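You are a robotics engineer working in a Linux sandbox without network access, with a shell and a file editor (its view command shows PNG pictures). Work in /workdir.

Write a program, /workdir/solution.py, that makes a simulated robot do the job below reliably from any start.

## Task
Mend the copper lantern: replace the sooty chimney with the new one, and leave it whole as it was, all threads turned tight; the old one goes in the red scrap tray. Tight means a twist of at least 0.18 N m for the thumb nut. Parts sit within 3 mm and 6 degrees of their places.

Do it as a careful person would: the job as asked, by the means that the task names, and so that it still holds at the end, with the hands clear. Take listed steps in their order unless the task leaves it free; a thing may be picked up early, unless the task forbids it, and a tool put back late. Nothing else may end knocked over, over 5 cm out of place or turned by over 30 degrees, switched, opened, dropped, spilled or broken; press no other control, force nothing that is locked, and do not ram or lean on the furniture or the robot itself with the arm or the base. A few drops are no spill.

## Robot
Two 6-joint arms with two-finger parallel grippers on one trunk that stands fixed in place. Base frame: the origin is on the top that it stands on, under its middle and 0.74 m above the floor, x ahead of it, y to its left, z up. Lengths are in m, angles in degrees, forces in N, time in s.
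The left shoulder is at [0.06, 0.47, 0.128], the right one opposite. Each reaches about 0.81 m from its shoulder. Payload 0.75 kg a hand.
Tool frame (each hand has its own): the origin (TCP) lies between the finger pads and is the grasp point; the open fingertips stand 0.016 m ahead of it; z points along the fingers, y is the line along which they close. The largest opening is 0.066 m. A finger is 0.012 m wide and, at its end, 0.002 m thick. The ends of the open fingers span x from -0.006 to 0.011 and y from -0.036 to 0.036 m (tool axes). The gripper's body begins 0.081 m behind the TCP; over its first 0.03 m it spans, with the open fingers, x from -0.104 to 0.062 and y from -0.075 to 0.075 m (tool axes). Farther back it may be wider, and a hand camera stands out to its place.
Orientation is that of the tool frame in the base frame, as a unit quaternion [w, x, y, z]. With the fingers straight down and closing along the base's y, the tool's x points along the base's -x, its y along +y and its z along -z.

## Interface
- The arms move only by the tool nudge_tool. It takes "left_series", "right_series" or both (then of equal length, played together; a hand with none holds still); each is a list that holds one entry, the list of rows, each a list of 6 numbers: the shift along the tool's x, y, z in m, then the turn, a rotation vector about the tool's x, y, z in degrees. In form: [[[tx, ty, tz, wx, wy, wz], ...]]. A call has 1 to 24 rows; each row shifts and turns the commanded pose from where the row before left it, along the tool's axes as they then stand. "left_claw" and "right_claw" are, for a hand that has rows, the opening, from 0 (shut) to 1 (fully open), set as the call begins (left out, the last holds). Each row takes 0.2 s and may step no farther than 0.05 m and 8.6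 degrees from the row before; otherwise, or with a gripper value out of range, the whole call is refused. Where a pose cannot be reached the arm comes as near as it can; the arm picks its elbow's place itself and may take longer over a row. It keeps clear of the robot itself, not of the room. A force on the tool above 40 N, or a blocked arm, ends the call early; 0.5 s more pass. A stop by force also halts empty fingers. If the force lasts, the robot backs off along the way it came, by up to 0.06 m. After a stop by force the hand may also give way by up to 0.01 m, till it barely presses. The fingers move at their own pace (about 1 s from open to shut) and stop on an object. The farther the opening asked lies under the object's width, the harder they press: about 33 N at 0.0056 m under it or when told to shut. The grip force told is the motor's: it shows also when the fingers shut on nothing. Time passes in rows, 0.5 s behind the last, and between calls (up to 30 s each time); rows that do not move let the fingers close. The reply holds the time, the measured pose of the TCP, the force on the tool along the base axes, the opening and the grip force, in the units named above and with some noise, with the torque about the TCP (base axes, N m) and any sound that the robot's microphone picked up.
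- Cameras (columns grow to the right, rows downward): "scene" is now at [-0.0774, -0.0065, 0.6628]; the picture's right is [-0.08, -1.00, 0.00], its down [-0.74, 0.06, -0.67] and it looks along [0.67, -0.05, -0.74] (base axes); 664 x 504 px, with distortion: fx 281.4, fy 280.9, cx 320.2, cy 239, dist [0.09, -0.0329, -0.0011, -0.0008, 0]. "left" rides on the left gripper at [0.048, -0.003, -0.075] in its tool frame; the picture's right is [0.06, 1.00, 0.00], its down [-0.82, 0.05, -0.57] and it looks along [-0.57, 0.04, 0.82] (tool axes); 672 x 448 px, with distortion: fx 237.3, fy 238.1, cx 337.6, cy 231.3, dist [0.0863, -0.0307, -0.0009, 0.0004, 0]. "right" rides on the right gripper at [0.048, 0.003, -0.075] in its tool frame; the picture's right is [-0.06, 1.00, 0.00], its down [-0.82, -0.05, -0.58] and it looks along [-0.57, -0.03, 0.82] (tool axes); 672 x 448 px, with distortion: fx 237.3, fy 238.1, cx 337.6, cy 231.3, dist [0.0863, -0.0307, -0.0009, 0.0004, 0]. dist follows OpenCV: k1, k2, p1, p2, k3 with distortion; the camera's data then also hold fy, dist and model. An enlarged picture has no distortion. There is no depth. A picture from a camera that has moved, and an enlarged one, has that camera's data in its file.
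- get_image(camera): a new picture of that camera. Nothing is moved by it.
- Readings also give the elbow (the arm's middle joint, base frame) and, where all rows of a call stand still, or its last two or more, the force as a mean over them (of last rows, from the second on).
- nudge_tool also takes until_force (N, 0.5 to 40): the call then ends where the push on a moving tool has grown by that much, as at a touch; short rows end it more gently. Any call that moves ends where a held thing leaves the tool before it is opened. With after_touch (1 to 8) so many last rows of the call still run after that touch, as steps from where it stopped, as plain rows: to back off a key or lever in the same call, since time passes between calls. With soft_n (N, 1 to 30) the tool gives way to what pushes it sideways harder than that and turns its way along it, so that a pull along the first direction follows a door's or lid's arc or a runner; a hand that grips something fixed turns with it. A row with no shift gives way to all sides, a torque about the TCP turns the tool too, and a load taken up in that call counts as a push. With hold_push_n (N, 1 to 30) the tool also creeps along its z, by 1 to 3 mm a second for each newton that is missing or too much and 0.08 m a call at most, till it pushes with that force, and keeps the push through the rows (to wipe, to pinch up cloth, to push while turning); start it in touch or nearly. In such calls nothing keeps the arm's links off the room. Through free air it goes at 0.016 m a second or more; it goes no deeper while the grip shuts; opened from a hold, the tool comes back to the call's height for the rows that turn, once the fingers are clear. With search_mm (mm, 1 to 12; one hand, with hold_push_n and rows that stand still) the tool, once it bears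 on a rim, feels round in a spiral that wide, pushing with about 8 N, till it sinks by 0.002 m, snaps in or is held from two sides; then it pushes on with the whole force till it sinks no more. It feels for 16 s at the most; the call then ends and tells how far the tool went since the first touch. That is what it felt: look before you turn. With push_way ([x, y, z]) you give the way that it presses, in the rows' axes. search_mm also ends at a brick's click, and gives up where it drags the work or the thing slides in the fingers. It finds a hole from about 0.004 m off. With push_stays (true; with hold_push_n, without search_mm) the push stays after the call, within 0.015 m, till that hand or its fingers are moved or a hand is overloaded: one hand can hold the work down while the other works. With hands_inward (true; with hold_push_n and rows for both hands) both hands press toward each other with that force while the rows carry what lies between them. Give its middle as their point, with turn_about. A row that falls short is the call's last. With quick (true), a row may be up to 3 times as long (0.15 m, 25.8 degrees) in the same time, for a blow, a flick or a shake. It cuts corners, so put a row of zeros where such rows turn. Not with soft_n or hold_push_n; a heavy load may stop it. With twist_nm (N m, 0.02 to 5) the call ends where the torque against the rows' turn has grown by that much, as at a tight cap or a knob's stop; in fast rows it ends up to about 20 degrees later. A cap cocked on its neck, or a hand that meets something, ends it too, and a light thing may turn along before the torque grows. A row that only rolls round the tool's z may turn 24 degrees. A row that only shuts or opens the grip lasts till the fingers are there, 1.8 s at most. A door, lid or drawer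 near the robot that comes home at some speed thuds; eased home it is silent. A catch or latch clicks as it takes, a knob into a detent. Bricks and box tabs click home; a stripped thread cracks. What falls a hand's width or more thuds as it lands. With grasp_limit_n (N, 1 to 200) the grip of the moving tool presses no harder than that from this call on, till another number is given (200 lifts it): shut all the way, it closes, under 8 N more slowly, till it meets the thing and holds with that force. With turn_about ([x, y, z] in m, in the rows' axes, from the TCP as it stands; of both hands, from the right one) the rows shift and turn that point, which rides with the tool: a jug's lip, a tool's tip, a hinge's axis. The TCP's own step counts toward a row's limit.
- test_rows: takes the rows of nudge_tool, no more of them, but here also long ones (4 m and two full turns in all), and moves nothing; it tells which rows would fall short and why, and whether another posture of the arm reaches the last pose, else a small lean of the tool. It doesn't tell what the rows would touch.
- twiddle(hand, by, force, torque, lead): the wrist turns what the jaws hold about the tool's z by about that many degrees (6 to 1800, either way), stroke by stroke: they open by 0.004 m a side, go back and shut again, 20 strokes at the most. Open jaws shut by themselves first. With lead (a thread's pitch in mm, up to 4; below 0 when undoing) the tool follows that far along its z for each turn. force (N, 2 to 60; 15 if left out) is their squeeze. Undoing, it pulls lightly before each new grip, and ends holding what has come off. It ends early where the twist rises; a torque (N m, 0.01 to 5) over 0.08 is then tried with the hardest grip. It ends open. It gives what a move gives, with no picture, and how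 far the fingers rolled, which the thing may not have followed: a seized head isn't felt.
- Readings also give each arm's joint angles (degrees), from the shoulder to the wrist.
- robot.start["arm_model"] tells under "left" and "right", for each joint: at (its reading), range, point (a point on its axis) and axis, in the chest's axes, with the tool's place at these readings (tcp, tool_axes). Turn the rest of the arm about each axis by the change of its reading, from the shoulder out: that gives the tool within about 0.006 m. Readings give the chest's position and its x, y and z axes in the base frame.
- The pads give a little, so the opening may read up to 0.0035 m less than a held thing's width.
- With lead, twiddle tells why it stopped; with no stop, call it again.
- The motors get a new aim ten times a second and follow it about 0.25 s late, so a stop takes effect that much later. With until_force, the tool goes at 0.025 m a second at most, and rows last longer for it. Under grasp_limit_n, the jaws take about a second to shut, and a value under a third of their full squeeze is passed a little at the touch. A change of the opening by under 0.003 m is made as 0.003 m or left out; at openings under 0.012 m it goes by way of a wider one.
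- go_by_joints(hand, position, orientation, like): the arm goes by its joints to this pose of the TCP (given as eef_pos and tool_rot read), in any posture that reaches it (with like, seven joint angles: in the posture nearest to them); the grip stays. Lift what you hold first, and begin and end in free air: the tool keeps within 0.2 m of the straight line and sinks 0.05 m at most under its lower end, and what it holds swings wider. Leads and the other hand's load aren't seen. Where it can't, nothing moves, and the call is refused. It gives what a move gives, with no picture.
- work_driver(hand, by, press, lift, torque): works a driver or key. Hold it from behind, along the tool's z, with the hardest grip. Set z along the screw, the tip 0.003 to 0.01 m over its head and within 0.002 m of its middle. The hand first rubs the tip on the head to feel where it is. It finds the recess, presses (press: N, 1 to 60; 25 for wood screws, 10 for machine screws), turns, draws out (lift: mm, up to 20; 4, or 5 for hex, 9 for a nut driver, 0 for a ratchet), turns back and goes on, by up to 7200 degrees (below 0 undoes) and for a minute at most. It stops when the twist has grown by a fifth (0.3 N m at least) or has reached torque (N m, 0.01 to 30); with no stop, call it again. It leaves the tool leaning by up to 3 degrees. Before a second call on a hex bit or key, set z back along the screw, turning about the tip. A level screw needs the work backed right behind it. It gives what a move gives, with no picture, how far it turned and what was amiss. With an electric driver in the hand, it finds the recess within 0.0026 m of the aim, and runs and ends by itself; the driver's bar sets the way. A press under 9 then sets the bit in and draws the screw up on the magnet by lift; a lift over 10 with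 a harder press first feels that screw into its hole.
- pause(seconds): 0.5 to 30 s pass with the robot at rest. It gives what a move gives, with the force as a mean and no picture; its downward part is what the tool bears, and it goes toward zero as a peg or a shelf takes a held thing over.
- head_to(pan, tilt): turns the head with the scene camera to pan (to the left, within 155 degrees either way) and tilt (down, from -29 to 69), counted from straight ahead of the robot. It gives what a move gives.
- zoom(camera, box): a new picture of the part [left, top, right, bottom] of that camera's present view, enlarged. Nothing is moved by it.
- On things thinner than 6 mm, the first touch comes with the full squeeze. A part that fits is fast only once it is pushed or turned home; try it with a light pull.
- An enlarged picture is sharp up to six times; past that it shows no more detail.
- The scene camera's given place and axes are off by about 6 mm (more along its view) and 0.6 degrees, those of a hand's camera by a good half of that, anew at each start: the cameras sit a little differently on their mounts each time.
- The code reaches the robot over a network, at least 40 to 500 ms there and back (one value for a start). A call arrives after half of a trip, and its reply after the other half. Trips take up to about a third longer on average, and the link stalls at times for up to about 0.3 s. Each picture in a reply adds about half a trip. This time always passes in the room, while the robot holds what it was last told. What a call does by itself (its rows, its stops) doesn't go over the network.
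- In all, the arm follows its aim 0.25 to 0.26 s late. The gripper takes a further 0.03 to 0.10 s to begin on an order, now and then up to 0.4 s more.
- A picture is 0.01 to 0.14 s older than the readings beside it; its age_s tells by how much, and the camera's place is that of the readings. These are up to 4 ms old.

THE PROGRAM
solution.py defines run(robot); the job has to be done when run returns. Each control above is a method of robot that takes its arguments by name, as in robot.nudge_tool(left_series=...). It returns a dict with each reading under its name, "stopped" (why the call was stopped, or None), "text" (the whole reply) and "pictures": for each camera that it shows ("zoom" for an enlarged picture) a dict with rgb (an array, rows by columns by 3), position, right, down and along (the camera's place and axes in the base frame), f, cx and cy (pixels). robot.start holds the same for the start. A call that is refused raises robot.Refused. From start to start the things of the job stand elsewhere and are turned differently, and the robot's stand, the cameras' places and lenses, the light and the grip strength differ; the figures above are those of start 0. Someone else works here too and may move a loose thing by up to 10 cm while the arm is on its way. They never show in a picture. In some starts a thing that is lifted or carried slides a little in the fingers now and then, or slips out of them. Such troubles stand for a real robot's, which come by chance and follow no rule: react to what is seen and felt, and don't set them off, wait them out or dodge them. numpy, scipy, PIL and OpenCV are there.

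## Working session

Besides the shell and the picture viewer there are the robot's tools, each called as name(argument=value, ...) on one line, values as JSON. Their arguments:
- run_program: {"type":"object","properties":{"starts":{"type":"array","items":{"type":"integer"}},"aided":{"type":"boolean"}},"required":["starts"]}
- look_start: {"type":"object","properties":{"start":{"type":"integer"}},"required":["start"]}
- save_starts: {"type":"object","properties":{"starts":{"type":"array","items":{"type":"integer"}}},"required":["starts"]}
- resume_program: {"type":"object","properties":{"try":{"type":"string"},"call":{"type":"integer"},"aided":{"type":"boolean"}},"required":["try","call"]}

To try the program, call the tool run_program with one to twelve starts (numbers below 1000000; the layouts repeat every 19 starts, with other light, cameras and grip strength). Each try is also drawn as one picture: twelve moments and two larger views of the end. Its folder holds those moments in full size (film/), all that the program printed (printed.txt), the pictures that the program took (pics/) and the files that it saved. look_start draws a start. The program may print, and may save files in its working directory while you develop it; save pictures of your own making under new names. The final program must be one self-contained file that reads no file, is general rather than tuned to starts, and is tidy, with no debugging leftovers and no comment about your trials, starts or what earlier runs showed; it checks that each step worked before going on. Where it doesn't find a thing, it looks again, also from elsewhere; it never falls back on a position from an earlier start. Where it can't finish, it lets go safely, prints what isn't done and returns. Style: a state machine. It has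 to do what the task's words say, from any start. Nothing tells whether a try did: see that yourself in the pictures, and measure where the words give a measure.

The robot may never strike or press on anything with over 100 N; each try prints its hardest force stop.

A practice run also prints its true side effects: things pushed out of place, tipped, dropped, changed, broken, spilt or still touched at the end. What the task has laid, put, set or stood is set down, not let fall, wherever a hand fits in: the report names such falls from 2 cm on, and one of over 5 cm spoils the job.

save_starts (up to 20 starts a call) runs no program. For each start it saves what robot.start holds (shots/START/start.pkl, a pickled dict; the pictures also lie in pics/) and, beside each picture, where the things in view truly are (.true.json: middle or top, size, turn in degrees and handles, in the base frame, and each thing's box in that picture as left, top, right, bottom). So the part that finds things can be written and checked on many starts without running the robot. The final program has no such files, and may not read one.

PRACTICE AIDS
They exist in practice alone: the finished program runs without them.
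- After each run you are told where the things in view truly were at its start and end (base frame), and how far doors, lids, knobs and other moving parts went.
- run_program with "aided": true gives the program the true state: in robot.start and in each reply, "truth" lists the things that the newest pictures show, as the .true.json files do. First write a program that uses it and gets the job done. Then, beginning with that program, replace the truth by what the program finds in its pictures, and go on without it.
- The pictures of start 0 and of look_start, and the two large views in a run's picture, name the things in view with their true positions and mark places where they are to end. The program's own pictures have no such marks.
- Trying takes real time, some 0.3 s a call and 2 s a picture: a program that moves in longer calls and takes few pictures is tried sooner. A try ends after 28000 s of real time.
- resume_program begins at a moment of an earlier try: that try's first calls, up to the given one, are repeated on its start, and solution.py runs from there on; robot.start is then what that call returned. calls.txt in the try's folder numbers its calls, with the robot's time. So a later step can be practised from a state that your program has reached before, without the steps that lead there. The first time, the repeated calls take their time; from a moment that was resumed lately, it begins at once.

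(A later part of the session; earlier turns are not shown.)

```bash
cd /workdir; cat src/f_hand.py
```

```text
from e_world import *
# ----------------------------------------------------------------------------
# A hand: it looks, finds its way, picks, places and turns nuts
# ----------------------------------------------------------------------------

PITCH, THREAD, LEDGE = 1 * MM, 6 * MM, 5 * MM
STROKE = 300 * DEG
SNUG, TIGHT, FULL_TWIST = 0.06, 0.19, 0.235
WRIST_STIFFNESS = 0.18 / DEG
LEVERS = np.array([0.5, 0.5, 0.35, 0.2, 0.2, 0.08])


class Route:
    """The way of a hand, opened to that width, to a target. What it holds is carried low, over bare board."""

    def __init__(self, hand, target, width):
        self.hand, self.width, self.obstacles = hand, width, hand.obstacles(hand.held)
        self.ends = [hand.joints, hand.joints_for(target, near=False)]
        self.end_rooms = [self.room(joints) for joints in self.ends]
        if self.end_rooms[1] < 2 * MM:
            raise Trouble("there is no room for the hand")

    def room(self, joints):
        body, held = self.hand.body(joints, self.width), self.hand.held
        return clearance(body + ([(held.shape, body[0][1] @ held.local)] if held else []), self.obstacles)

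    def spare(self, joints, wanted):
        """The room in a posture beyond what is wanted; less will do near an end that has less."""
        least = (room - 1.5 * MM + 6 * wanted * norm(LEVERS * (joints - end)) for room, end in zip(self.end_rooms, self.ends))
        return self.room(joints) - min(wanted, *least)

    def clear(self, a, b, wanted):
        length, middle = norm(LEVERS * (b - a)), (a + b) / 2
        spare = self.spare(middle, wanted)
        safe = max(spare, 3 * MM)
        if spare < 0 or 2 * safe > length:
            return spare >= 0
        return self.clear(a, middle - (b - a) * safe / length, wanted) and self.clear(middle + (b - a) * safe / length, b, wanted)

    def stops(self):
        """Postures above and around both ends and the middle of the way."""
        chain = self.hand.chain
        for share, radii in ((0, (0.05, 0.10, 0.16)), (1, (0.05, 0.10, 0.16)), (0.5, (0.13,))):
            tool = between(*map(chain.forward, self.ends), share)
            side = np.cross(unit((tool[:3, 3] - chain.shoulder) * FLAT), UP)
            around = [0 * side] + [rot(UP * k * np.pi / 4) @ side * radius for radius in radii for k in range(8)]
            for place in (tool[:3, 3] + shift + up * UP for up in (0.008, 0.05, 0.11, 0.18, 0.25) for shift in around):
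                tries = (chain.inverse(pose(place, rot(side * lean * DEG) @ tool[:3, :3])) for lean in (0, 12, 25))
                yield from [joints for joints in tries if steerable(joints, 15 * DEG)][:1]

    def costs(self, stops):
        """The cost of going straight from each of these postures to each other one."""
        hand = self.hand
        costs = 0.12 + np.linalg.norm(LEVERS * (stops - stops[:, None]), axis=2)
        if hand.held:
            places = np.array([(hand.chain.forward(joints) @ hand.held.local)[:3, 3] for joints in stops])
            on_way = np.linspace(places[:, None], places[None], 17)[1::2]
            radius = np.linalg.norm(hand.held.shape.points[:, :2], axis=1).mean() + 25 * MM
            beside = ground_plan(self.obstacles).query(on_way[..., :2], eps=0.2, distance_upper_bound=radius)[0]
            hazard = (on_way[..., 2] / (30 * MM) + 10 * np.clip((radius - beside) / (20 * MM), 0, 1)
                      + 7 * np.clip(1 - hand.world.inset(on_way) / (60 * MM), 0, 1.5))
            costs += hazard.mean(0) * np.linalg.norm(places - places[:, None], axis=2)
        return costs

    def search(self, wanted):
        """The cheapest way found that keeps that much room, or None. A leg is only tested once a way needs it."""
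        if not self.hand.held and self.clear(*self.ends, wanted):
            return self.ends[1:]
        stops = np.array(self.ends + [joints for joints in self.stops() if self.spare(joints, wanted) > 0])
        costs, clear = self.costs(stops), lru_cache(None)(lambda a, b: self.clear(stops[a], stops[b], wanted))
        for blocked in range(1200):
            onward = dijkstra(costs, indices=1, return_predecessors=True)[1]
            way = [0, onward[0]]
            while way[-1] > 1:
                way.append(onward[way[-1]])
            if way[-1] < 0:
                break
            a, b = next((leg for leg in zip(way, way[1:]) if not clear(*leg)), (0, 0))
            if a == b:
                return list(stops[way[1:]])
            costs[a, b] = costs[b, a] = np.inf
            costs[[a, b]] += 0.02 * (min(a, b) > 1) + 0.0005 * blocked
        return None

    def postures(self):
        for wanted in (22 * MM, 13 * MM, 7 * MM):
            way = self.search(wanted)
            if way:
                return way
        raise Trouble("there is no clear way")


class Hand(Arm):
    known = True

    def __init__(self, robot, name, world):
        super().__init__(robot, name)
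        self.world, self.held, self.other = world, None, None
        self.camera = Camera(robot, name)
        self.given = self.mount = inv(self.read) @ self.camera.lens.pose
        self.free_twists = []

    @property
    def pose(self):
        return self.tool

    # Looking

    def fingers(self, tool, width, shapes=FINGERS):
        return [(shapes[side], tool @ pose([0, side * width / 2, 0])) for side in (-1, 1)]

    @property
    def lens(self):
        self.camera.lens.pose = self.tool @ self.mount
        return self.camera.lens

    def picture(self, points, margin):
        view = self.camera.picture(points, margin, self.lens)
        self.given, view.pose = inv(self.read) @ view.pose, self.tool @ self.mount
        return view

    def search(self):
        return Search(self.world, self, self.fingers(self.tool, self.width) + [(MAST, np.eye(4))])

    def calibrate(self):
        """Finds where the camera sits on the hand from the fingertips in its picture, against another background if need be."""
        fits = []
        for turn in (0, 60, -120):
            self.roll(turn * DEG)
            edges = self.fingers(self.tool, self.width, FINGER_EDGES)
            view = self.picture(np.vstack([apply(T, shape.points) for shape, T in edges]), 10 * MM)
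            view.pose = self.tool @ self.given
            for guess in (pose(view.pose[:3, 2] * depth * MM) for depth in (0, -3, 3, -6, 6, -9, 9)):
                motion, share = view.fit([(shape, guess @ T) for shape, T in edges], [], guess @ self.tool,
                                         [4 * MM] * 3 + [0.3 * DEG] * 3, search=12 * MM)
                fits.append((share, inv(motion @ guess @ self.tool) @ view.pose))
            share, self.mount = max(fits, key=lambda fit: fit[0])
            if share > 0.95:
                return
        if share < 0.8:
            raise Trouble("the hand's camera does not show the fingertips")

    def look(self, part, search=4 * MM):
        """Measures a part, the lantern if it stands in that, and what the hand holds."""
        world = self.world
        base = part.base or part
        group = world.group(base)
        view = self.picture(np.vstack([p.points for p in group + [self.held] if p]), search + 4 * MM)
        if self.held:
            self.fit_held(view)
        if world.cowl in group:
            group = [p for p in group if p.shape is not CHIMNEY]
        rods_hidden = self.held is world.yoke and part is world.foot
        if part.fallen:
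            T, share = self.fit_part(view, part, pose(part.points.mean(0)), [search, search, 2 * MM] + [4 * DEG] * 3, search)
            part.put(T)
        else:
            share = self.fit_group(view, group, search, may_turn=not rods_hidden)
            if share > SEEN and not rods_hidden:
                share = self.fit_group(view, [p for p in group if p is base or not (p.play or p is part)], 2 * MM)
        if part is not base and share > SEEN:
            T, share = self.fit_part(view, part, part.pose, [2 * MM] * 3 + [0.5 * DEG, (0.5 if part.round else 3) * DEG, 3 * DEG], 6 * MM)
            part.put(inv(base.pose) @ T, base)
        if share < SEEN:
            part.doubted = True
            raise Trouble(f"the {part.name} is not where it was")
        if self.seated(part):
            part.put(part.nearest_seat(), base)
            base.put(shifted(base.pose, (T - part.pose)[:3, 3] * FLAT))

    def fit_group(self, view, group, search, may_turn=True):
        """Fits parts as one body, trying several turns. Gives the share of their edges that were found."""
        others = self.world.shapes(without=group) + self.fingers(self.tool, self.width)
        tilt_by = (0.7 * DEG + search * 1.5) * (1 if group[0] is self.world.foot else 0.3)
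        spread = [search, search, 1.5 * MM + search / 6, tilt_by, tilt_by, (1 * DEG + search * 4) * may_turn]
        if group[0] is self.world.tray:
            spread[2:5] = 0, 0, 0
        frame = pose(np.mean([apply(p.pose, p.shape.middle) for p in group], 0))
        turns = (-3, 0, 3) if may_turn and search > 6 * MM and not group[0].round else (0,)
        fits = []
        for turn in (0, 10, 20) if group[0].shape is NUT else turns:
            guess = frame @ upright([0, 0, 0], turn * DEG) @ inv(frame)
            motion, share = view.fit([(p.shape, guess @ p.pose) for p in group], others, frame, spread, search)
            fits.append((motion @ guess, share))
        motion, share = max(fits, key=lambda fit: fit[1])
        if share > SEEN:
            self.adopt(group[0], motion)
            view.pose = self.tool @ self.mount
        return share

    def adopt(self, part, motion):
        """As the part stands level at a known height, the rest of its fitted motion is the hand's error."""
        seen = inv(self.tool) @ motion @ part.pose
        self.correct(seen[:3, 3], gap(motion @ part.pose, levelled(part.pose, motion))[2:5])
        part.put(levelled(part.pose, self.tool @ seen @ inv(part.pose)))

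    def fit_part(self, view, part, frame, spread, search):
        """Fits one part alone, a nut from several turns and the yoke from several tilts. Gives its pose and share."""
        others = self.world.shapes(without=[part]) + self.fingers(self.tool, self.width)
        fits = []
        for turn in (0, -10, 10) if part.shape in (NUT, YOKE) else (0,):
            guess = part.pose @ pose(axes=rot(turn * DEG * np.eye(3)[2 if part.round else 1]))
            motion, share = view.fit([(part.shape, guess)], others, frame, spread, search)
            fits.append((motion @ guess, share - 0.03 * (turn != 0)))
        return max(fits, key=lambda fit: fit[1])

    def fit_held(self, view):
        """Measures how the held part sits, also if it has slid down between the fingers."""
        part, noted, fits = self.held, self.held.pose, []
        spread = [2 * MM, 0.5 * MM, 2 * MM, 1 * DEG, 3 * DEG, (5 if part.shape is NUT else 1) * DEG]
        for slide in (0, 7, 14):
            part.put(inv(self.tool) @ shifted(noted, -slide * MM * UP), self)
            T, share = self.fit_part(view, part, self.tool @ PINCH, spread, 6 * MM)
            fits.append((T, share - (PLAIN - SEEN) * (slide > 0)))
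            if share > PLAIN:
                break
        T, share = max(fits, key=lambda fit: fit[1])
        part.put(inv(self.tool) @ (T if share > SEEN else noted), self)

    # Finding its way

    def outward(self, place):
        return bearing(place[:3, 3] - self.chain.shoulder)

    def body(self, joints, width):
        tool, points, axes = self.chain.links(joints)
        along = unit(points[4] - points[2])
        forearm = pose(points[2], np.array([np.cross(axes[4], along), axes[4], along]).T)
        return [(PALM, tool), (FOREARM, forearm)] + self.fingers(tool, width)

    def obstacles(self, part):
        """All that is in the way of the hand while it handles that part."""
        things = self.world.shapes(self.world.group(part) if part else ())
        robot = [(MAST, np.eye(4)), (ARM_BASE, pose(self.chain.shoulder * FLAT))]
        return things + robot + self.other.body(self.other.joints, self.other.width)

    def travel(self, target, opening=None):
        """Goes to a pose by a way that keeps clear of everything known."""
        self.move_on()
        if opening and self.width > opening + 4 * MM:
            self.relax(opening=opening)
        for joints in Route(self, target, max(self.width, opening or 0)).postures():
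            self.sweep(joints, opening=opening)

    def stance(self, part, place, lean, lift):
        """The cost and the yaw of the best way to grip, with that lean, a part that is at place.

        The camera faces outward if it can, but toward the lantern to put a nut on, so that it sees the rod.
        """
        obstacles, floor = self.obstacles(part), self.world.level(place[:3, 3]) - 6 * MM
        options = []
        for yaw in np.arange(0, 360, 10 if part.round else 180) * DEG:
            tool = place @ part.grasp(yaw, lean)
            tools = [shifted(tool, 6 * MM * UP), shifted(tool, (lift + 14 * MM) * UP), self.hover(part, tool)]
            spare = min(self.chain.spare_reach(T) for T in tools)
            turn = abs(wrap(bearing(np.cross(tool[:3, 1], UP)) - self.outward(place)))
            if (12 if self.held else 18) * MM < spare < 0.35 and turn < 155 * DEG:
                if part.shape is NUT and self.held and lift:
                    turn = abs(wrap(bearing(-tool[:3, 0]) - bearing((self.world.foot.pose - place)[:3, 3]))) + 0.3 * turn
                options.append((0.2 * turn + 0.04 / spare, yaw, tools))
        best = (np.inf, 0.0)
        for cost, yaw, tools in sorted(options, key=lambda option: option[0]):
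            if cost > best[0]:
                break
            room = FAR
            for joints in (self.chain.inverse(T) for T in tools):
                if room > 4 * MM:
                    room = min(room, clearance(self.body(joints, part.opening), obstacles, floor)) if steerable(joints) else 0
            if room > 4 * MM:
                best = min(best, (cost + max(0.0, 0.03 / room - 1.5), yaw))
        return best

    def can_stoop(self, tool, part):
        """Whether the hand has the reach and the room to handle a part low down in that pose."""
        obstacles, floor = self.obstacles(part), self.world.level(tool[:3, 3])
        for T in (tool, self.hover(part, tool), shifted(tool, 25 * MM * UP)):
            joints = self.chain.inverse(T)
            if not steerable(joints, 16 * DEG) or min(*(joints - self.chain.low), *(self.chain.high - joints)) < 4 * DEG:
                return False
            body = self.body(joints, part.opening)
            if clearance(body[:2], obstacles, floor) < 8 * MM or clearance(body[2:], obstacles, floor) < 1 * MM:
                return False
        return True

    def hover(self, part, tool, above=15 * MM):
        """The pose behind a grasp in which the fingertips stand that far above the part."""
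        return tool @ pose([0, 0, -max(min(part.shape.top - part.grip, 1.7 * part.width), 8 * MM) - 2 * MM - above])
< truncated lines 288-376 >
...) @ inv(PINCH)
        back = -unit(step[:3, 3])
        self.travel(foot.pose @ shifted(touch, 30 * MM * back + 15 * MM * UP), WIDEST)
        self.look(foot, 25 * MM)
        self.settle(foot.pose @ shifted(touch, 6 * MM * back), 2 * MM, 2 * MM, 4)
        self.glide(foot.pose @ touch)
        self.slide(step)
        self.glide(shifted(self.tool, 30 * MM * foot.pose[:3, :3] @ back + 15 * MM * UP))

    def slide(self, step):
        """Takes the lantern along by step, a motion in its own frame. What the load does to the joints is not kept."""
        foot = self.world.foot
        sag, play = self.sag.copy(), self.play.copy()
        start, target = self.tool, foot.pose @ step @ inv(foot.pose) @ self.tool
        for share in (0.1, 0.2, 0.35, 0.55, 0.8, 1, 1):
            if norm(gap(self.tool, target)[:2]) > 5 * MM:
                self.glide(between(start, target, share), 5 * MM)
        self.sag, self.play = sag, play
        foot.put(levelled(foot.pose, self.tool @ inv(start)))
        self.relax()

    def pick(self, part, yaw, lean):
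        first = bearing(part.pose[:3, 1])
        self.pick_up(part, lambda: part.pose @ part.grasp(yaw + (first - bearing(part.pose[:3, 1])) * part.round, lean))

    def gather(self, part):
        """Picks up a fallen part across its axis, with the fingers coming from its top as nearly as they can."""
        axis = part.pose[:3, 2]

        def grasp(axes):
            point = apply(part.pose, part.grip * UP)
            point[2] = max(point[2] - 3 * MM, self.world.level(point) + 6.5 * MM)
            return pose(point, rot(np.cross(axis, part.pose[:3, 2])) @ axes) @ inv(PINCH)

        def cost(axes):
            off_axis, lean = np.arccos(np.clip(-axes[:, 2] @ np.array([axis, UP]).T, -1, 1))
            turn = abs(wrap(bearing(np.cross(axes[:, 1], UP)) - self.outward(part.pose)))
            return part.off_end(off_axis) + 2 * max(0.0, lean - 36 * DEG) + 2 * abs(axes[2, 1]) + 0.05 * turn

        ways = [part.pose[:3, :3] @ fingers_down(yaw * DEG, lean * DEG)
                for yaw in range(90, 450, 10 if part.round else 180) for lean in range(-180, 180, 5)]
        way = next((axes for axes in sorted(ways, key=cost) if axes[2, 2] < -0.4 and self.can_stoop(grasp(axes), part)), None)
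        if way is None:
            raise Trouble(f"the hand cannot get at the fallen {part.name}")
        self.pick_up(part, lambda: grasp(way))

    def pick_up(self, part, grasp):
        self.seize(part, grasp)
        in_lantern = part.base is self.world.foot
        part.put(inv(self.tool) @ part.pose, self)
        self.held = part
        if in_lantern:
            self.draw_off()
        else:
            self.settle(shifted(self.tool, 10 * MM * UP), 3 * MM, 2.5 * MM, 4)

    def draw_off(self):
        """Lifts the held part clear of the lantern; if it is stuck, lets go of it where it was."""
        part, foot = self.held, self.world.foot
        start, local, height = self.tool, inv(foot.pose) @ part.pose, self.above_seat(part, -1)
        free = shifted(start, (max(part.entry - height, 0) + 3 * MM) * UP)
        if not self.creep(free, 3.5 * MM, 7 * MM, led=part.shape is YOKE) and part.shape is YOKE:
            self.wiggle()
            self.creep(free, 3.5 * MM, 7 * MM, led=True)
        self.look(foot, 6 * MM)
        if self.above_seat(part, 0) < min(height + part.entry, 2 * part.entry - 4 * MM) / 2 + 1 * MM:
            self.creep(start, led=True)
            self.let_go(local, foot)
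            raise Trouble(f"the {part.name} does not come off")
        self.settle(shifted(start, (max(part.lift - height, 0) + 10 * MM) * UP), 3 * MM, 2.5 * MM, 4)

    def place(self, goal, yaw, base=None):
        """Sets the held part down at goal, a pose on base, with the hand turned by yaw in the goal's frame."""
        part, foot = self.held, self.world.foot

        def tool(height):
            grasp = inv(part.local)
            spin = yaw - bearing(np.cross(grasp[:3, 1], UP))
            spin -= 0 if part.round else wrap(spin, np.pi)
            return shifted((base.pose if base else np.eye(4)) @ goal @ upright([0, 0, 0], spin) @ grasp, height * UP)

        if base is foot:
            (self.thread if part.shape is YOKE else self.insert)(tool)
            self.let_go(upright((inv(foot.pose) @ part.pose)[:3, 3] * FLAT + goal[2, 3] * UP + THREAD * (part.shape is NUT) * UP), foot)
            return
        self.travel(tool((part.lift if base else 0) + 14 * MM))
        if base and self.lens.shows(base.points).mean() > 0.75:
            self.look(base, 25 * MM)
        else:
            self.fit_held(self.picture(part.points, 10 * MM))
        if base:
            self.settle(tool(part.lift + 8 * MM), 4 * MM, 7 * MM, 2)
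            self.glide(tool(12 * MM))
        if not self.touch_down(tool(0)):
            raise Trouble(f"the {part.name} does not touch down where it should")
        floor = (base.pose @ goal if base else goal)[2, 3]
        self.let_go(upright([*part.pose[:2, 3], floor], bearing(part.pose[:3, 0])), None)

    def insert(self, tool):
        """Lowers the held part into its seat, feeling around if it meets the rim; tool(height) is the pose for that."""
        part, foot = self.held, self.world.foot
        rest = THREAD * (part.shape is NUT)
        self.travel(tool(part.lift + 14 * MM))
        self.look(foot, 15 * MM)
        if part.lift > part.entry:
            self.settle(tool(part.lift + 5 * MM), 1.2 * MM, 3 * MM, 4)
            self.settle(tool(part.entry + 10 * MM), 2 * MM, 4 * MM, 2)
        for misses in range(14):
            radius = np.sqrt(max(misses - 0.5, 0)) * 1.2 * MM
            aside = foot.pose[:3, :3] @ (rot(UP * 2.4 * misses)[:, 0] * [radius, 0.55 * radius, 0])
            self.enter(lambda height: shifted(tool(height), aside))
            self.creep(shifted(tool(rest - 4 * MM), aside))
            self.look(foot)
            if self.above_seat(part) < rest + 0.45 * (part.entry - rest):
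                return
            self.creep(shifted(self.tool, 3 * MM * UP), 3.5 * MM, 7 * MM)
        raise Trouble(f"the {part.name} does not go into its place")

    def enter(self, tool):
        """Lines the held part up by sight just above the rim of its seat, and lowers it a little past that."""
        entry = self.held.entry
        self.settle(tool(entry + 4 * MM), 0.8 * MM, 1.5 * MM, 4)
        self.look(self.world.foot)
        self.settle(tool(entry + 2.5 * MM), 0.35 * MM, 1 * MM, 5)
        self.creep(tool(entry - 2 * MM), 1.5 * MM)

    def thread(self, tool):
        """Wiggles the held yoke onto the rods and past the ledge where their threads end.

        As it hides the rods, it is first held crosswise to see how they stand to the cowl, which then stands in for them.
        """
        yoke, foot = self.held, self.world.foot
        above = tool(yoke.lift + 14 * MM)
        self.travel(above @ upright([0, 0, 0], np.copysign(90 * DEG, -self.joints_for(above, near=False)[5])))
        self.look(self.world.cowl, 15 * MM)
        self.sweep(self.joints_for(tool(yoke.lift + 12 * MM)))
        self.look(foot, 10 * MM)
        self.enter(tool)
        for reach in (3 * MM, 5 * MM):
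            self.wiggle(reach)
            self.lower(tool(yoke.entry - 5 * MM))
            self.look(foot)
            if self.above_seat(yoke) < yoke.entry - 1.5 * MM:
                break
        else:
            self.draw_off()
            raise Trouble("the yoke does not go onto the rods")
        for height in (LEDGE - 3 * MM, -2 * MM):
            self.lower(tool(height))
            self.wiggle()

    def lower(self, target):
        if target[2, 3] < self.tool[2, 3]:
            self.creep(target, led=True)

    def shake_down(self, yoke):
        """Grips the yoke toward its higher end and wiggles that past the ledge."""
        foot = self.world.foot
        spot = pose(apply(yoke.local, [np.clip(yoke.local[2, 0] / (3 * DEG), -1, 1) * 28 * MM, 0, 0]))
        yaw = np.pi * (abs(wrap(bearing(foot.pose[:3, 0]) - self.outward(foot.pose))) > 90 * DEG)
        self.seize(yoke, lambda: foot.pose @ spot @ yoke.grasp(yaw, 0))
        self.lower(shifted(self.tool, -3 * MM * UP))
        self.wiggle()
        self.relax()
        self.release(yoke)

    def let_go(self, local, base):
        """Notes where the held part now stands and releases it."""
        part, self.held = self.held, None
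        part.put(local, base)
        self.relax()
        self.release(part)

    def release(self, part):
        self.relax(opening=part.opening)
        self.glide(self.hover(part, self.tool))

    def back_off(self):
        """Gets clear after a mishap, keeping hold of a part that is still between the fingers."""
        self.jump(self.joints - USUAL_SAG)
        if self.held and not self.feels(self.held):
            self.held.put(None)
            self.held = None
        if not self.held:
            self.relax(opening=max(self.width + 10 * MM * (self.squeeze > 3), 30 * MM))
        rise = min(0.25 - self.tool[2, 3], 40 * MM + (self.held.lift if self.held else 0))
        for way in (UP if self.held else -self.tool[:3, 2], unit(UP - unit(self.tool[:3, 3] - self.chain.shoulder))):
            target = shifted(self.tool, rise * way)
            if rise > 0 and self.chain.inverse(target) is not None:
                self.glide(target, 8 * MM)
                break

    def unload(self, spots):
        """Lowers the held part onto one of these spots, nearly upright or else as it will rest on the way there, and lets go."""
        part, options = self.held, []
        for rank, spot in enumerate(spots):
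            for turn in np.radians([0, 50, -50, 100, -100, 150, -150]):
                for lean in np.radians(range(-60, 76, 3)):
                    axes = fingers_down(self.outward(spot) + turn, lean) @ part.local[:3, :3]
                    tool = shifted(part.shape.resting(axes), spot[:3, 3]) @ inv(part.local)
                    unrest = min(abs(part.off_end(tilt(axes)) - slope) + slope / 2 for slope in (0, *part.slopes))
                    options.append((unrest + 0.06 * abs(turn) + 0.015 * rank, tool))
        for _, tool in sorted(options, key=lambda option: option[0]):
            if self.can_stoop(tool, part):
                self.travel(shifted(tool, 20 * MM * UP))
                self.touch_down(tool)
                self.let_go(None, None)
                return
        raise Trouble(f"there is no room to set the {part.name} down")

    # Turning nuts

    def at_nut(self, nut, turn=0.0, firm=False):
        """The pose for gripping a nut on its rod: on the wrist's axis for long strokes, mid-pad for firm ones."""
        tool = pose(nut.pose[:3, 3] + nut.grip * UP, fingers_down(self.outward(nut.pose) + turn)) @ inv(PINCH)
        return tool if firm else tool @ pose([PINCH[0, 3], 0, -1 * MM])

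    def visit(self, nut):
        self.travel(self.hover(nut, self.at_nut(nut)), nut.opening)
        self.look(nut, 15 * MM)
        self.settle(self.hover(nut, self.at_nut(nut), 0), 1.5 * MM, 2 * MM, 3)
        self.look(nut)

    def grip_nut(self, nut, turn, squeeze, firm=False):
        """Rolls the open fingers round the nut to that turn, centres them on it by sight and shuts them."""
        self.roll(self.joints_for(self.at_nut(nut, turn))[5] - self.joints[5])
        T, share = self.fit_part(self.picture(nut.points, 12 * MM), nut, nut.pose, [3 * MM] * 3 + [0, 0, 5 * DEG], 7 * MM)
        if share < SEEN:
            raise Trouble("the thumb nut is not between the fingers")
        foot = self.world.foot
        foot.put(shifted(foot.pose, (T - nut.pose)[:3, 3] * FLAT))
        self.settle(self.at_nut(nut, turn, firm), 0.8 * MM, 1.2 * MM, 4)
        self.shut(nut, squeeze)

    def turn_nut(self, nut, angle, firm=False):
        """Turns the gripped nut clockwise by angle. Gives the twist against that, with the wrist's friction."""
        if firm:
            start, count = self.chain.forward(self.aim) @ PINCH, int(np.ceil(abs(angle) / (7 * DEG)))
            self.send([self.chain.inverse(start @ upright([0, 0, 0], angle * (k + 1) / count) @ inv(PINCH)) for k in range(count)])
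        else:
            self.roll(angle)
        height = min(self.above_seat(nut) - PITCH * angle / (2 * np.pi), THREAD)
        nut.put(nut.seat @ upright(height * UP, bearing(nut.local[:3, 0]) - angle), nut.base)
        return np.sign(angle) * (self.torque[2] + WRIST_STIFFNESS * (self.aim[5] - self.joints[5])) / 2

    def unscrew(self, nut):
        """Turns a nut up to the end of its thread."""
        self.visit(nut)
        height = self.above_seat(nut)
        if height < 2 * MM:
            height = 0.0
            self.grip_nut(nut, -30 * DEG, 60, firm=True)
            self.turn_nut(nut, -60 * DEG, firm=True)
            self.relax(opening=nut.opening)
        for _ in range(max(2, int(np.ceil((THREAD + 0.6 * PITCH - height) / PITCH * 2 * np.pi / STROKE)))):
            self.grip_nut(nut, -STROKE / 2, 12)
            self.turn_nut(nut, -STROKE)
            self.relax(opening=nut.opening)
        self.leave(nut)

    def run_down(self, nut):
        """Turns a nut down with a light grip. It stops short of the yoke, which would rock under a single nut."""
        self.visit(nut)
        height = self.above_seat(nut)
        way = THREAD if height > THREAD - 1.3 * MM else height - 0.8 * MM
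        for _ in range(round(way / PITCH * 2 * np.pi / STROKE)):
            self.grip_nut(nut, STROKE / 2, 12)
            self.inch(shifted(self.tool, -0.7 * MM * UP))
            self.turn_nut(nut, STROKE / 2 - 6 * DEG)
            self.free_twists.append(self.turn_nut(nut, 6 * DEG))
            self.turn_nut(nut, STROKE / 2)
            self.relax(opening=nut.opening)
        self.leave(nut)
        if self.above_seat(nut) > THREAD - 1.3 * MM:
            raise Trouble("a thumb nut does not take on its thread")

    def tighten(self, nut):
        """Turns a nut on with a firm grip until it takes the full twist or slips in the fingers. Gives the twist reached."""
        self.visit(nut)
        for _ in range(24):
            self.grip_nut(nut, 30 * DEG, 60, firm=True)
            twists, turned, done = [SNUG], 0, False
            while turned < 60 and not done:
                step = 8 if max(twists[-2:]) < SNUG else 3
                twists.append(self.turn_nut(nut, step * DEG, firm=True) - np.median(self.free_twists))
                turned += step
                slips = max(twists) > 0.8 * TIGHT and twists[-1] < 0.6 * max(twists)
                done = slips or np.mean(twists[-2:]) > FULL_TWIST
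            self.relax()
            self.relax(opening=nut.opening)
            if done:
                break
        self.leave(nut)
        return max(twists)

    def leave(self, nut):
        self.glide(self.hover(nut, self.tool))
        self.roll(self.joints_for(self.at_nut(nut))[5] - self.joints[5])
        self.look(nut, 8 * MM)
```

```bash
cd /workdir; cat src/b_shapes.py; sed -n 1,400p src/e_world.py
```

```text
from a_geom import *
# ----------------------------------------------------------------------------
# Shapes of the things (mm; each has its origin in the middle of its underside)
# ----------------------------------------------------------------------------

FAR = 0.04


def circle(radius, z, x=0.0, sides=32):
    a = np.arange(sides) * 2 * np.pi / sides
    return np.stack([x + radius * np.cos(a), radius * np.sin(a), np.full(sides, float(z))], 1)


def oblong(length, width, radius, z):
    corners = circle(radius / np.cos(np.pi / 16), z, sides=16) @ rot(UP * np.pi / 16)
    return corners + np.sign(corners) * [length / 2 - radius, width / 2 - radius, 0]


def rim(radius, z, x=0.0, sides=32):
    points = circle(radius, z, x, sides)
    return np.vstack([points, points[:1]]), UP if z else -UP


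def lathe(profile, x=0.0, sides=32):
    return np.vstack([circle(radius, z, x, sides) for radius, z in profile])


def block(length, width, bottom, top, x=0.0, y=0.0):
    return np.array([[x + i * length / 2, y + j * width / 2, z] for i in (-1, 1) for j in (-1, 1) for z in (bottom, top)])


def hoop(radius, wire, z):
    section = circle(wire, 0, radius, 10)
    cuts = [section @ rot([0, k * np.pi / 6, 0]).T + [0, 0, z] for k in range(13)]
    return [np.vstack(pair) for pair in zip(cuts, cuts[1:])]


class Shape:
    """Convex solids, lines on their faces (each with its face's normal), and masks: solids without useful edges."""

    def __init__(self, solids, lines=(), masks=(), crease=40):
        self.solids = [points * MM for points in (*solids, *masks)]
        self.hulls, edges = [], []
        for k, points in enumerate(self.solids):
            hull = ConvexHull(points)
            middle = hull.points.mean(0)
            planes = hull.equations[np.unique(hull.equations.round(5), axis=0, return_index=True)[1]]
            self.hulls.append((middle, np.linalg.norm(hull.points - middle, axis=1).max(), planes))
            for i, neighbours in enumerate(hull.neighbors):
                for j in neighbours[neighbours > i]:
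                    n0, n1 = hull.equations[i, :3], hull.equations[j, :3]
                    if n0 @ n1 < 0.99999:
                        a, b = np.intersect1d(hull.simplices[i], hull.simplices[j])
                        shown = k < len(solids)
                        edges.append((hull.points[a], hull.points[b], n0 * shown, n1 * shown, n0 @ n1 < np.cos(crease * DEG)))
        for points, normal in lines:
            edges += [(a * MM, b * MM, normal, normal, True) for a, b in zip(points, points[1:])]
        self.a, self.b, self.n0, self.n1, self.sharp = (np.array(column) for column in zip(*edges))
        points = np.vstack([np.linspace(a, b, int(norm(b - a) / (5 * MM)) + 2) for a, b in zip(self.a, self.b)])
        points = points[np.argsort(-np.linalg.norm(points - points.mean(0), axis=1))]
        self.top = points[:, 2].max()
        self.middle = (points.min(0) + points.max(0)) / 2
        self.radius = np.linalg.norm(points - self.middle, axis=1).max()
        self.points = points[np.unique((points / (5 * MM)).round(), axis=0, return_index=True)[1]]

    def resting(self, axes):
        """The pose in which the shape, turned to these axes, touches down with its middle over the origin."""
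        return pose(-axes @ self.middle * FLAT - (np.vstack(self.solids) @ axes[2]).min() * UP, axes)

    def distance(self, points):
        """How far, at least, the nearest of these points lies outside the shape."""
        least = FAR
        for middle, radius, planes in self.hulls:
            near = points[np.linalg.norm(points - middle, axis=1) < radius + least]
            if len(near):
                least = min(least, (near @ planes[:, :3].T + planes[:, 3]).max(1).min())
        return least

    def outline(self, eye):
        """The ends of the edges that show from eye (in the shape's frame)."""
        front0 = np.einsum("ij,ij->i", self.n0, eye - self.a) > 0
        front1 = np.einsum("ij,ij->i", self.n1, eye - self.a) > 0
        shown = (front0 != front1) | (self.sharp & front0)
        return self.a[shown], self.b[shown]

    def hides(self, eye, points, grow):
        """Which of the points lie behind this shape, grown by that much."""
        hidden = np.zeros(len(points), bool)
        rays = points - eye
        ways = unit(rays)
        for middle, radius, planes in self.hulls:
            near = np.flatnonzero(np.linalg.norm(np.cross(ways, middle - eye), axis=1) < radius + 2 * abs(grow))
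            height = planes[:, :3] @ eye + planes[:, 3] - grow
            rate = rays[near] @ planes[:, :3].T
            at = -height / np.where(np.abs(rate) < 1e-12, 1e-12, rate)
            enters = np.where(rate < 0, at, 0).max(1, initial=0)
            leaves = np.where(rate >= 0, at, 1).min(1, initial=1)
            hidden[near[enters < leaves]] = True
        return hidden


ROD_X = 50
FOOT = Shape([lathe([(65, 0), (66, 4), (62.7, 30), (58.1, 38)], sides=48), lathe([(22.2, 38), (22.2, 48)])]
             + [lathe([(2.7, 38), (2.87, 176.8), (2.2, 178)], x, 16) for x in (-ROD_X, ROD_X)],
             [rim(17.7, 48)], [lathe([(7, 38), (7, 48), (3, 58)], sides=8)], crease=45)
CHIMNEY = Shape([lathe([(15.85, 0), (15.85, 72)])], [rim(12.7, z) for z in (0, 72)])
GLOBE = Shape([lathe([(28.4, 0), (28.4, 90)])], [rim(24, z) for z in (0, 90)])
TUBES = CHIMNEY, GLOBE
COWL = Shape([lathe([(29.5, 6), (29.5, 9), (21.9, 11.9)], sides=40),
              lathe([(21.9, 11.9), (22, 29.3), (19, 37), (3, 40)], sides=40)], [], [lathe([(22.5, 0), (22.5, 6)], sides=16)])
YOKE = Shape([np.vstack([block(124, 19.9, 0.5, 4.5), block(123, 18.9, 0, 5)])],
             [rim(3.6, 5, x, 20) for x in (-ROD_X, ROD_X)], hoop(12.5, 3.3, 20), crease=60)
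NUT = Shape([lathe([(6.5, 0), (6.5, 5)], sides=12), lathe([(13, 5), (13, 15)], sides=12)],
            [rim(3.2, z, sides=12) for z in (0, 15)])

FINGER_EDGE = np.array([[12.7, 10.9, -5], [8.4, 1.6, 16], [8.4, -0.15, 16], [-1.5, -0.15, 16], [-16.6, 4.2, -26]])
FINGER_BODY = [np.vstack([FINGER_EDGE, [[-1.5, 1.6, 16], [16, 3, -20], [16, 18, -20], [-28, 7, -58], [-28, 36, -58], [16, 7, -58], [16, 36, -58]]]),
               np.array([[x, y, z] for x, z in ((16, -20), (25, -28), (31, -42), (30, -66), (0, -66)) for y in (4, 36)], float)]
FINGER_EDGES = {side: Shape([], [(FINGER_EDGE * [1, side, 1], np.array([1.0, 0, 0]))]) for side in (-1, 1)}
FINGERS = {side: Shape([points * [1, side, 1] for points in FINGER_BODY]) for side in (-1, 1)}
PALM = Shape([block(72, 150, -111, -81), block(104, 56, -135, -81, -52), block(30, 28, -110, -66, 47), block(70, 66, -225, -111)])
FOREARM = Shape([block(50, 56, 0, 320), block(72, 48, 190, 270, 11)])
TRAY_WALL = [oblong(130 - 2 * inset, 100 - 2 * inset, 10.5 - inset, z) for inset, z in ((0, 3), (0, 24), (2.6, 24.5), (2.6, 3))]
TRAY = Shape([np.vstack([oblong(125, 95, 8, 0), TRAY_WALL[0]])], [(np.vstack([ring, ring[:1]]), UP) for ring in TRAY_WALL[1:3]],
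             [np.vstack([ring[[k - 1, k]] for ring in TRAY_WALL]) for k in range(16)], crease=120)
MAST = Shape([lathe([(55, 0), (55, 60)], sides=12), lathe([(35, 60), (35, 600)], sides=8)])
ARM_BASE = Shape([lathe([(125, 0), (125, 25)], sides=8), lathe([(80, 25), (80, 80), (50, 170)], sides=8)])
BOARD_SIZE = np.array([620, 330]) * MM
BOARD = Shape([block(*BOARD_SIZE / MM, -1, 0)])
from d_arm import *
# ----------------------------------------------------------------------------
# What is where
# ----------------------------------------------------------------------------

BOARD_TOP, TRAY_FLOOR = 10 * MM, 4 * MM
SEEN, PLAIN, FALLEN = 0.57, 0.73, 6 * DEG
PINCH = pose([3 * MM, 0, 14 * MM])

# Colours as a View's tones less those of the grey board: the middle, and how far they spread.
COPPER = (-0.1, 0.80, 0.72), (0.90, 0.25, 0.25)
RED = (-0.2, 1.12, 0.48), (0.80, 0.40, 0.17)
BRASS = (0.0, 0.33, 0.87), (0.90, 0.20, 0.30)
AMBER = (0.05, 0.32, 0.70), (0.35, 0.26, 0.27)
GLASS = (0.8, -0.14, -0.08), (0.35, 0.14, 0.12)
SOOT = (-0.85, 0.28, 0.22), (0.95, 0.34, 0.24)
WOOD_THROUGH_AMBER = np.array([0.1, 0.3, 0.22])


class Part:
    """A thing on the board.

    A lantern part has a seat on the foot, with play mm to the sides; it is guided over the last entry mm down to that
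    and is clear of it lift mm higher. Fallen over, it may rest at one of slopes (degrees). grips tells how high on it
    it is gripped and how wide it is there (mm): when it stands, and when it has fallen.
    """

    doubted, fallen, yaw = False, False, 0.0

    def __init__(self, name, shape, colour, seat=(0, 0), play=0, entry=0, lift=0, slopes=(), grips=(), squeeze=15, round_=True):
        self.name, self.shape, self.colour, self.squeeze, self.round = name, shape, colour, squeeze, round_
        self.seat = pose([seat[0] * MM, 0, seat[1] * MM])
        self.play, self.entry, self.lift = play * MM, entry * MM, lift * MM
        self.slopes, self.grips = np.radians(slopes), np.array(grips) * MM
        self.base, self.local = None, None

    @property
    def grip(self):
        return self.grips[int(self.fallen), 0]

    @property
    def width(self):
        return self.grips[int(self.fallen), 1]

    @property
    def opening(self):
        return min(max(self.width + 13 * MM, 30 * MM), WIDEST)

    @property
    def known(self):
        return self.local is not None and (self.base is None or self.base.known)

    @property
    def pose(self):
        return self.local if self.base is None else self.base.pose @ self.local

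    @property
    def points(self):
        return apply(self.pose, self.shape.points)

    @property
    def askew(self):
        """Whether a part on the lantern lies beside its seat or across it."""
        miss = gap(self.seat, self.local)
        return norm(miss[:2]) > 5 * MM or not self.round and abs(wrap(miss[5], np.pi)) > 8 * DEG

    def put(self, local, base=None):
        """Notes that the part has this pose on base (the foot or a hand) or stands free."""
        self.local, self.base, self.doubted = local, base, False
        if local is not None and not isinstance(base, Arm):
            self.yaw, self.fallen = bearing(local[:3, 0]), base is None and tilt(local) > FALLEN

    def off_end(self, angle):
        """An angle from the part's top, or from its nearer end if it is a tube, which stands on either."""
        return min(angle, np.pi - angle) if self.shape in TUBES else angle

    def nearest_seat(self):
        """The pose on the foot that is nearest to the noted one, of those that the part can have in its seat."""
        miss = gap(self.seat, self.local)
        if self.shape is NUT:
            return self.seat @ upright(miss[2] * UP, miss[5])
        return shifted(self.seat, np.clip(miss[:3], -self.play, self.play) * FLAT)

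    def landings(self):
        """Poses on the foot in which the part may end when it falls back toward its seat."""
        poses = [shifted(self.seat, height * UP) for height in (0, self.entry / 2, self.entry)]
        if not self.round:
            return poses + [self.seat @ upright([0, 0, 0], turn * DEG) for turn in range(10, 180, 10)]
        return poses + [poses[1] @ pose(axes=rot(rot(UP * turn * DEG)[:, 0] * 12 * DEG)) for turn in range(0, 360, 60)]

    def grasp(self, yaw, lean):
        """The tool's pose in the part's frame."""
        return pose([0, 0, self.grip], fingers_down(yaw, lean)) @ pose([0, 0, 10 * MM * np.sin(lean) ** 2]) @ inv(PINCH)

    def rests(self):
        """The poses in which the part can rest on a level top, a tube also leaning, with its middle over the origin."""
        hinge, slopes = np.eye(3)[int(self.round)], [0, *self.slopes] + [55 * DEG, 72 * DEG] * (self.shape in TUBES)
        return [self.shape.resting(rot(UP * (self.yaw + turn * DEG)) @ rot(hinge * slope)) for slope in slopes
                for turn in ([0] if self.round and np.sin(slope) < 0.1 else range(-90, 270 if slope else 90, 15))]


class World:
    def __init__(self):
        self.board = None
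        self.foot = Part("lantern", FOOT, COPPER, grips=[(60, 5.4)], squeeze=60, round_=False)
        self.tray = Part("scrap tray", TRAY, RED, round_=False)
        self.new, self.old = (Part(name, CHIMNEY, colour, (0, 38), play=3, entry=10, lift=26,
                                   slopes=[90], grips=[(58, 30), (36, 30)])
                              for name, colour in (("new chimney", GLASS), ("sooty chimney", SOOT)))
        self.globe = Part("globe", GLOBE, AMBER, (0, 38), play=2, entry=10, lift=72,
                          slopes=[90], grips=[(70, 57), (45, 57)])
        self.cowl = Part("cowl", COWL, COPPER, (0, 122), play=3.5, entry=6, lift=6,
                         slopes=[110, 170], grips=[(20, 44), (9, 58)])
        self.yoke = Part("yoke", YOKE, BRASS, (0, 162), entry=16, lift=16,
                         slopes=[105], grips=[(3, 20), (20, 31)], squeeze=25, round_=False)
        self.nuts = [Part("thumb nut", NUT, BRASS, (x, 167), entry=11, lift=11,
                          slopes=[38, 90, 180], grips=[(7, 25), (10, 25)], squeeze=25) for x in (-ROD_X, ROD_X)]
        self.parts = [self.foot, self.tray, self.new, self.old, self.globe, self.cowl, self.yoke] + self.nuts
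        for part in self.parts[3:]:
            part.put(part.seat, self.foot)

    def group(self, base):
        """A thing with all that stands on it."""
        return [base] + [part for part in self.parts if part.base is base]

    def shapes(self, without=()):
        return [(part.shape, part.pose) for part in self.parts if part.known and part not in without]

    def inset(self, place):
        """How far a place lies within the board's edges."""
        return (BOARD_SIZE / 2 - abs(apply(inv(self.board), place)[..., :2])).min(-1)

    def level(self, place):
        """The height at which a thing rests at that place."""
        return BOARD_TOP + TRAY_FLOOR if self.in_tray(place) else BOARD_TOP * (self.inset(place) > -10 * MM)

    def in_tray(self, place):
        return self.tray.known and np.all(abs(apply(inv(self.tray.pose), place)[:2]) < TRAY.points.max(0)[:2] - 8 * MM)

    @property
    def scrapped(self):
        return self.old.known and self.old.base is None and self.in_tray(apply(self.old.pose, CHIMNEY.middle))


def clearance(movers, obstacles, floor=BOARD_TOP - 6 * MM):
    """The least distance between two lists of (shape, pose), and from the first down to the floor."""
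    least = FAR
    for shape, T in movers:
        middle = apply(T, shape.middle)
        least = min(least, (shape.points @ T[2, :3]).min() + T[2, 3] - floor)
        for other, U in obstacles:
            if norm(apply(U, other.middle) - middle) < shape.radius + other.radius + least:
                least = min(least, other.distance(apply(inv(U) @ T, shape.points)),
                            shape.distance(apply(inv(T) @ U, other.points)))
    return least


def ground_plan(things):
    """A search tree of the places over which these things, a list of (shape, pose), stand."""
    points = np.vstack([apply(T, shape.points) for shape, T in things])
    return cKDTree(points[points[:, 2] < 0.22, :2])


def levelled(T, motion):
    """The pose T, moved only by the level shift and the turn about the vertical that are in motion."""
    return upright([*(motion @ T)[:2, 3], T[2, 3]], rotvec(motion)[2]) @ pose(axes=T)


def find_board(view):
    """The pose of the board: the grey oblong with the most wood around it, or None."""
    pitch = 5 * MM
    places = (grid(1.2, 1.6, pitch) + [0.35, 0, BOARD_TOP]).reshape(241, 321, 3)
    warmth = cv2.remap(view.tones[..., 2].copy(), view.project(places).astype(np.float32), None, cv2.INTER_LINEAR)
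    cells = grid(0.76, 0.76, pitch)
    found = []
    for yaw in np.arange(0, 180, 2) * DEG:
        inset = (BOARD_SIZE / 2 - abs(cells @ rot(UP * yaw))[:, :2]).min(1).reshape(153, 153)
        inside, around = (inset > 0) & (inset < 40 * MM), (inset < 0) & (inset > -20 * MM)
        score = cv2.filter2D(warmth, -1, around / around.sum() - inside / inside.sum(), borderType=cv2.BORDER_CONSTANT)
        found.append((score.max(), upright(places.reshape(-1, 3)[score.argmax()], yaw)))
    score, board = max(found, key=lambda f: f[0])
    return board if score > 0.12 else None


class Search:
    """Looks over the whole board with one camera."""

    def __init__(self, world, camera, cover=()):
        self.world, self.camera, self.cover = world, camera, list(cover)
        self.view = camera.picture(apply(world.board, BOARD.points), 70 * MM)
        self.tones = self.view.tones - self.view.tone_at(apply(world.board, grid(*BOARD_SIZE * 0.9, 20 * MM)))
        self.on_board = self.view.silhouette([(BOARD, world.board)])

    def patches(self, part, others):
        """Where the part's colour shows, and where other things would hide it."""
        middle, spread = part.colour
        if part.colour is AMBER:
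            middle = middle + WOOD_THROUGH_AMBER * (1 - self.on_board[..., None])
        hidden = self.view.silhouette([thing for thing in others if thing[0] is not TRAY or part.colour is COPPER])
        return ((((self.tones - middle) / spread) ** 2).sum(2) < 1).astype(np.uint8) * (1 - hidden), hidden

    def misses(self, part):
        """Whether the part's place is in plain view and the part is not there."""
        coloured, hidden = self.patches(part, self.world.shapes(without=[part]) + self.cover)
        inside = self.view.silhouette([(part.shape, part.pose)])
        if (inside * hidden).sum() >= 0.4 * inside.sum() or not self.view.shows(part.points).all():
            return False
        score, T = self.view.match((coloured + 0.3 * hidden).astype(np.float32), part.shape, part.pose)
        return score < 0.2 or norm(gap(part.pose, T)[:2]) > 20 * MM

    def guesses(self, part, others):
        """Poses in which the part would explain a patch of its colour, with how well; the best first."""
        view = self.view
        coloured, hidden = self.patches(part, others)
        likeness = (coloured + 0.3 * hidden).astype(np.float32)
        height = BOARD_TOP + min(part.shape.middle[2], 30 * MM)
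        places = []
        for mask in (coloured * self.on_board, coloured):
            _, _, stats, centres = cv2.connectedComponentsWithStats(cv2.morphologyEx(mask, cv2.MORPH_OPEN, np.ones((3, 3))))
            for place in view.on_level(centres[1 + np.argsort(-stats[1:, cv2.CC_STAT_AREA])[:6]], height):
                if self.world.inset(place) > -0.12 and all(norm(place - other) > 10 * MM for other in places):
                    places.append(place)
        found = [view.match(likeness, part.shape, shifted(rest, place * FLAT + self.world.level(place) * UP))
                 for place in places for rest in part.rests()]
        return sorted((f for f in found if f[0] > 0.25), key=lambda f: -f[0])

    def fit(self, view, part, T, level):
        """Fits a part, with what shows on it, from the pose T, keeping it level or not.

        Gives the weight of the edges found, which is less for an unlikely pose, their share, and the pose.
        """
        group = self.world.group(part)
        shown = [(part.shape, T)] + [(p.shape, T @ p.local) for p in group[1:] if p.shape is not CHIMNEY]
        others = self.world.shapes(without=group) + self.cover
        turns = [0.3 * DEG, 0.3 * DEG, 0 if part.round else 8 * DEG] if level else [8 * DEG] * 3
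        search, tries = (20 * MM, 2) if part.colour is SOOT else (8 * MM, 1)
        spread = [search, search, 4 * MM if part.entry else 0] + turns
        motion, share = view.fit(shown, others, pose(apply(T, part.shape.middle)), spread, search, tries + 3 * (level and part.round))
        weight = (share - 0.35) * len(view.edge_points([(shape, motion @ U) for shape, U in shown], others)[0])
        if level or tilt(T) < FALLEN and not self.propped(part, motion @ T, others):
            return weight * (1.3 if level else 0.8), share, levelled(T, motion)
        unrest = min(abs(part.slopes - tilt(motion @ T)).min(), 17 * DEG)
        return weight * (1 - unrest) * (tilt(motion @ T) > FALLEN), share, motion @ T

    def propped(self, part, T, others):
        """Whether a part in that pose is tipped up, with another thing or the board's edge there to rest on."""
        on_edge = abs(self.world.inset(T[:3, 3])) < 0.8 * part.shape.radius
        return tilt(T) > FALLEN and (tilt(T) > 3 * FALLEN or on_edge or clearance([(part.shape, T)], others, -FAR * 2) < 4 * MM)

    def find(self, part):
        """Notes where the part is and gives True, if it is in sight. A known part is only sought near where it was."""
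        guesses = self.guesses(part, self.world.shapes(without=self.world.group(part)) + self.cover)
        if part.known:
            guesses = [(score, T) for score, T in guesses if norm(gap(part.pose, T)[:2]) < 0.15] + [(0.25, part.pose)] * part.fallen
        for _ in range(3):
            if not guesses:
                break
            best, place = guesses[0]
            ray = unit(apply(place, part.shape.middle) - self.view.pose[:3, 3])
            here = [norm(np.cross(ray, apply(T - place, part.shape.middle))) < 25 * MM for _, T in guesses]
            view = self.camera.picture(apply(place, part.shape.points), 25 * MM)
            starts = [T for (score, T), near in zip(guesses, here) if near and score > 0.7 * best]
            fits = [self.fit(view, part, T, True) for T in starts if np.sin(tilt(T)) < 0.001]
            fits += [self.fit(view, part, T, False) for T in starts if len(part.slopes)]
            weight, share, T = max(fits, key=lambda fit: fit[0])
            if part.shape is FOOT:
                turned = (upright(T[:3, 3], part.yaw + turn * DEG) for turn in range(-90, 90, 6))
                weight, share, T = max((self.fit(view, part, guess, True) for guess in turned), key=lambda fit: fit[1])
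            if weight > 17 and share > SEEN - 0.1 * (part.colour in (GLASS, AMBER) and best > 0.45):
                part.put(T)
                return True
            guesses = [guess for guess, near in zip(guesses, here) if not near]
        return False
```

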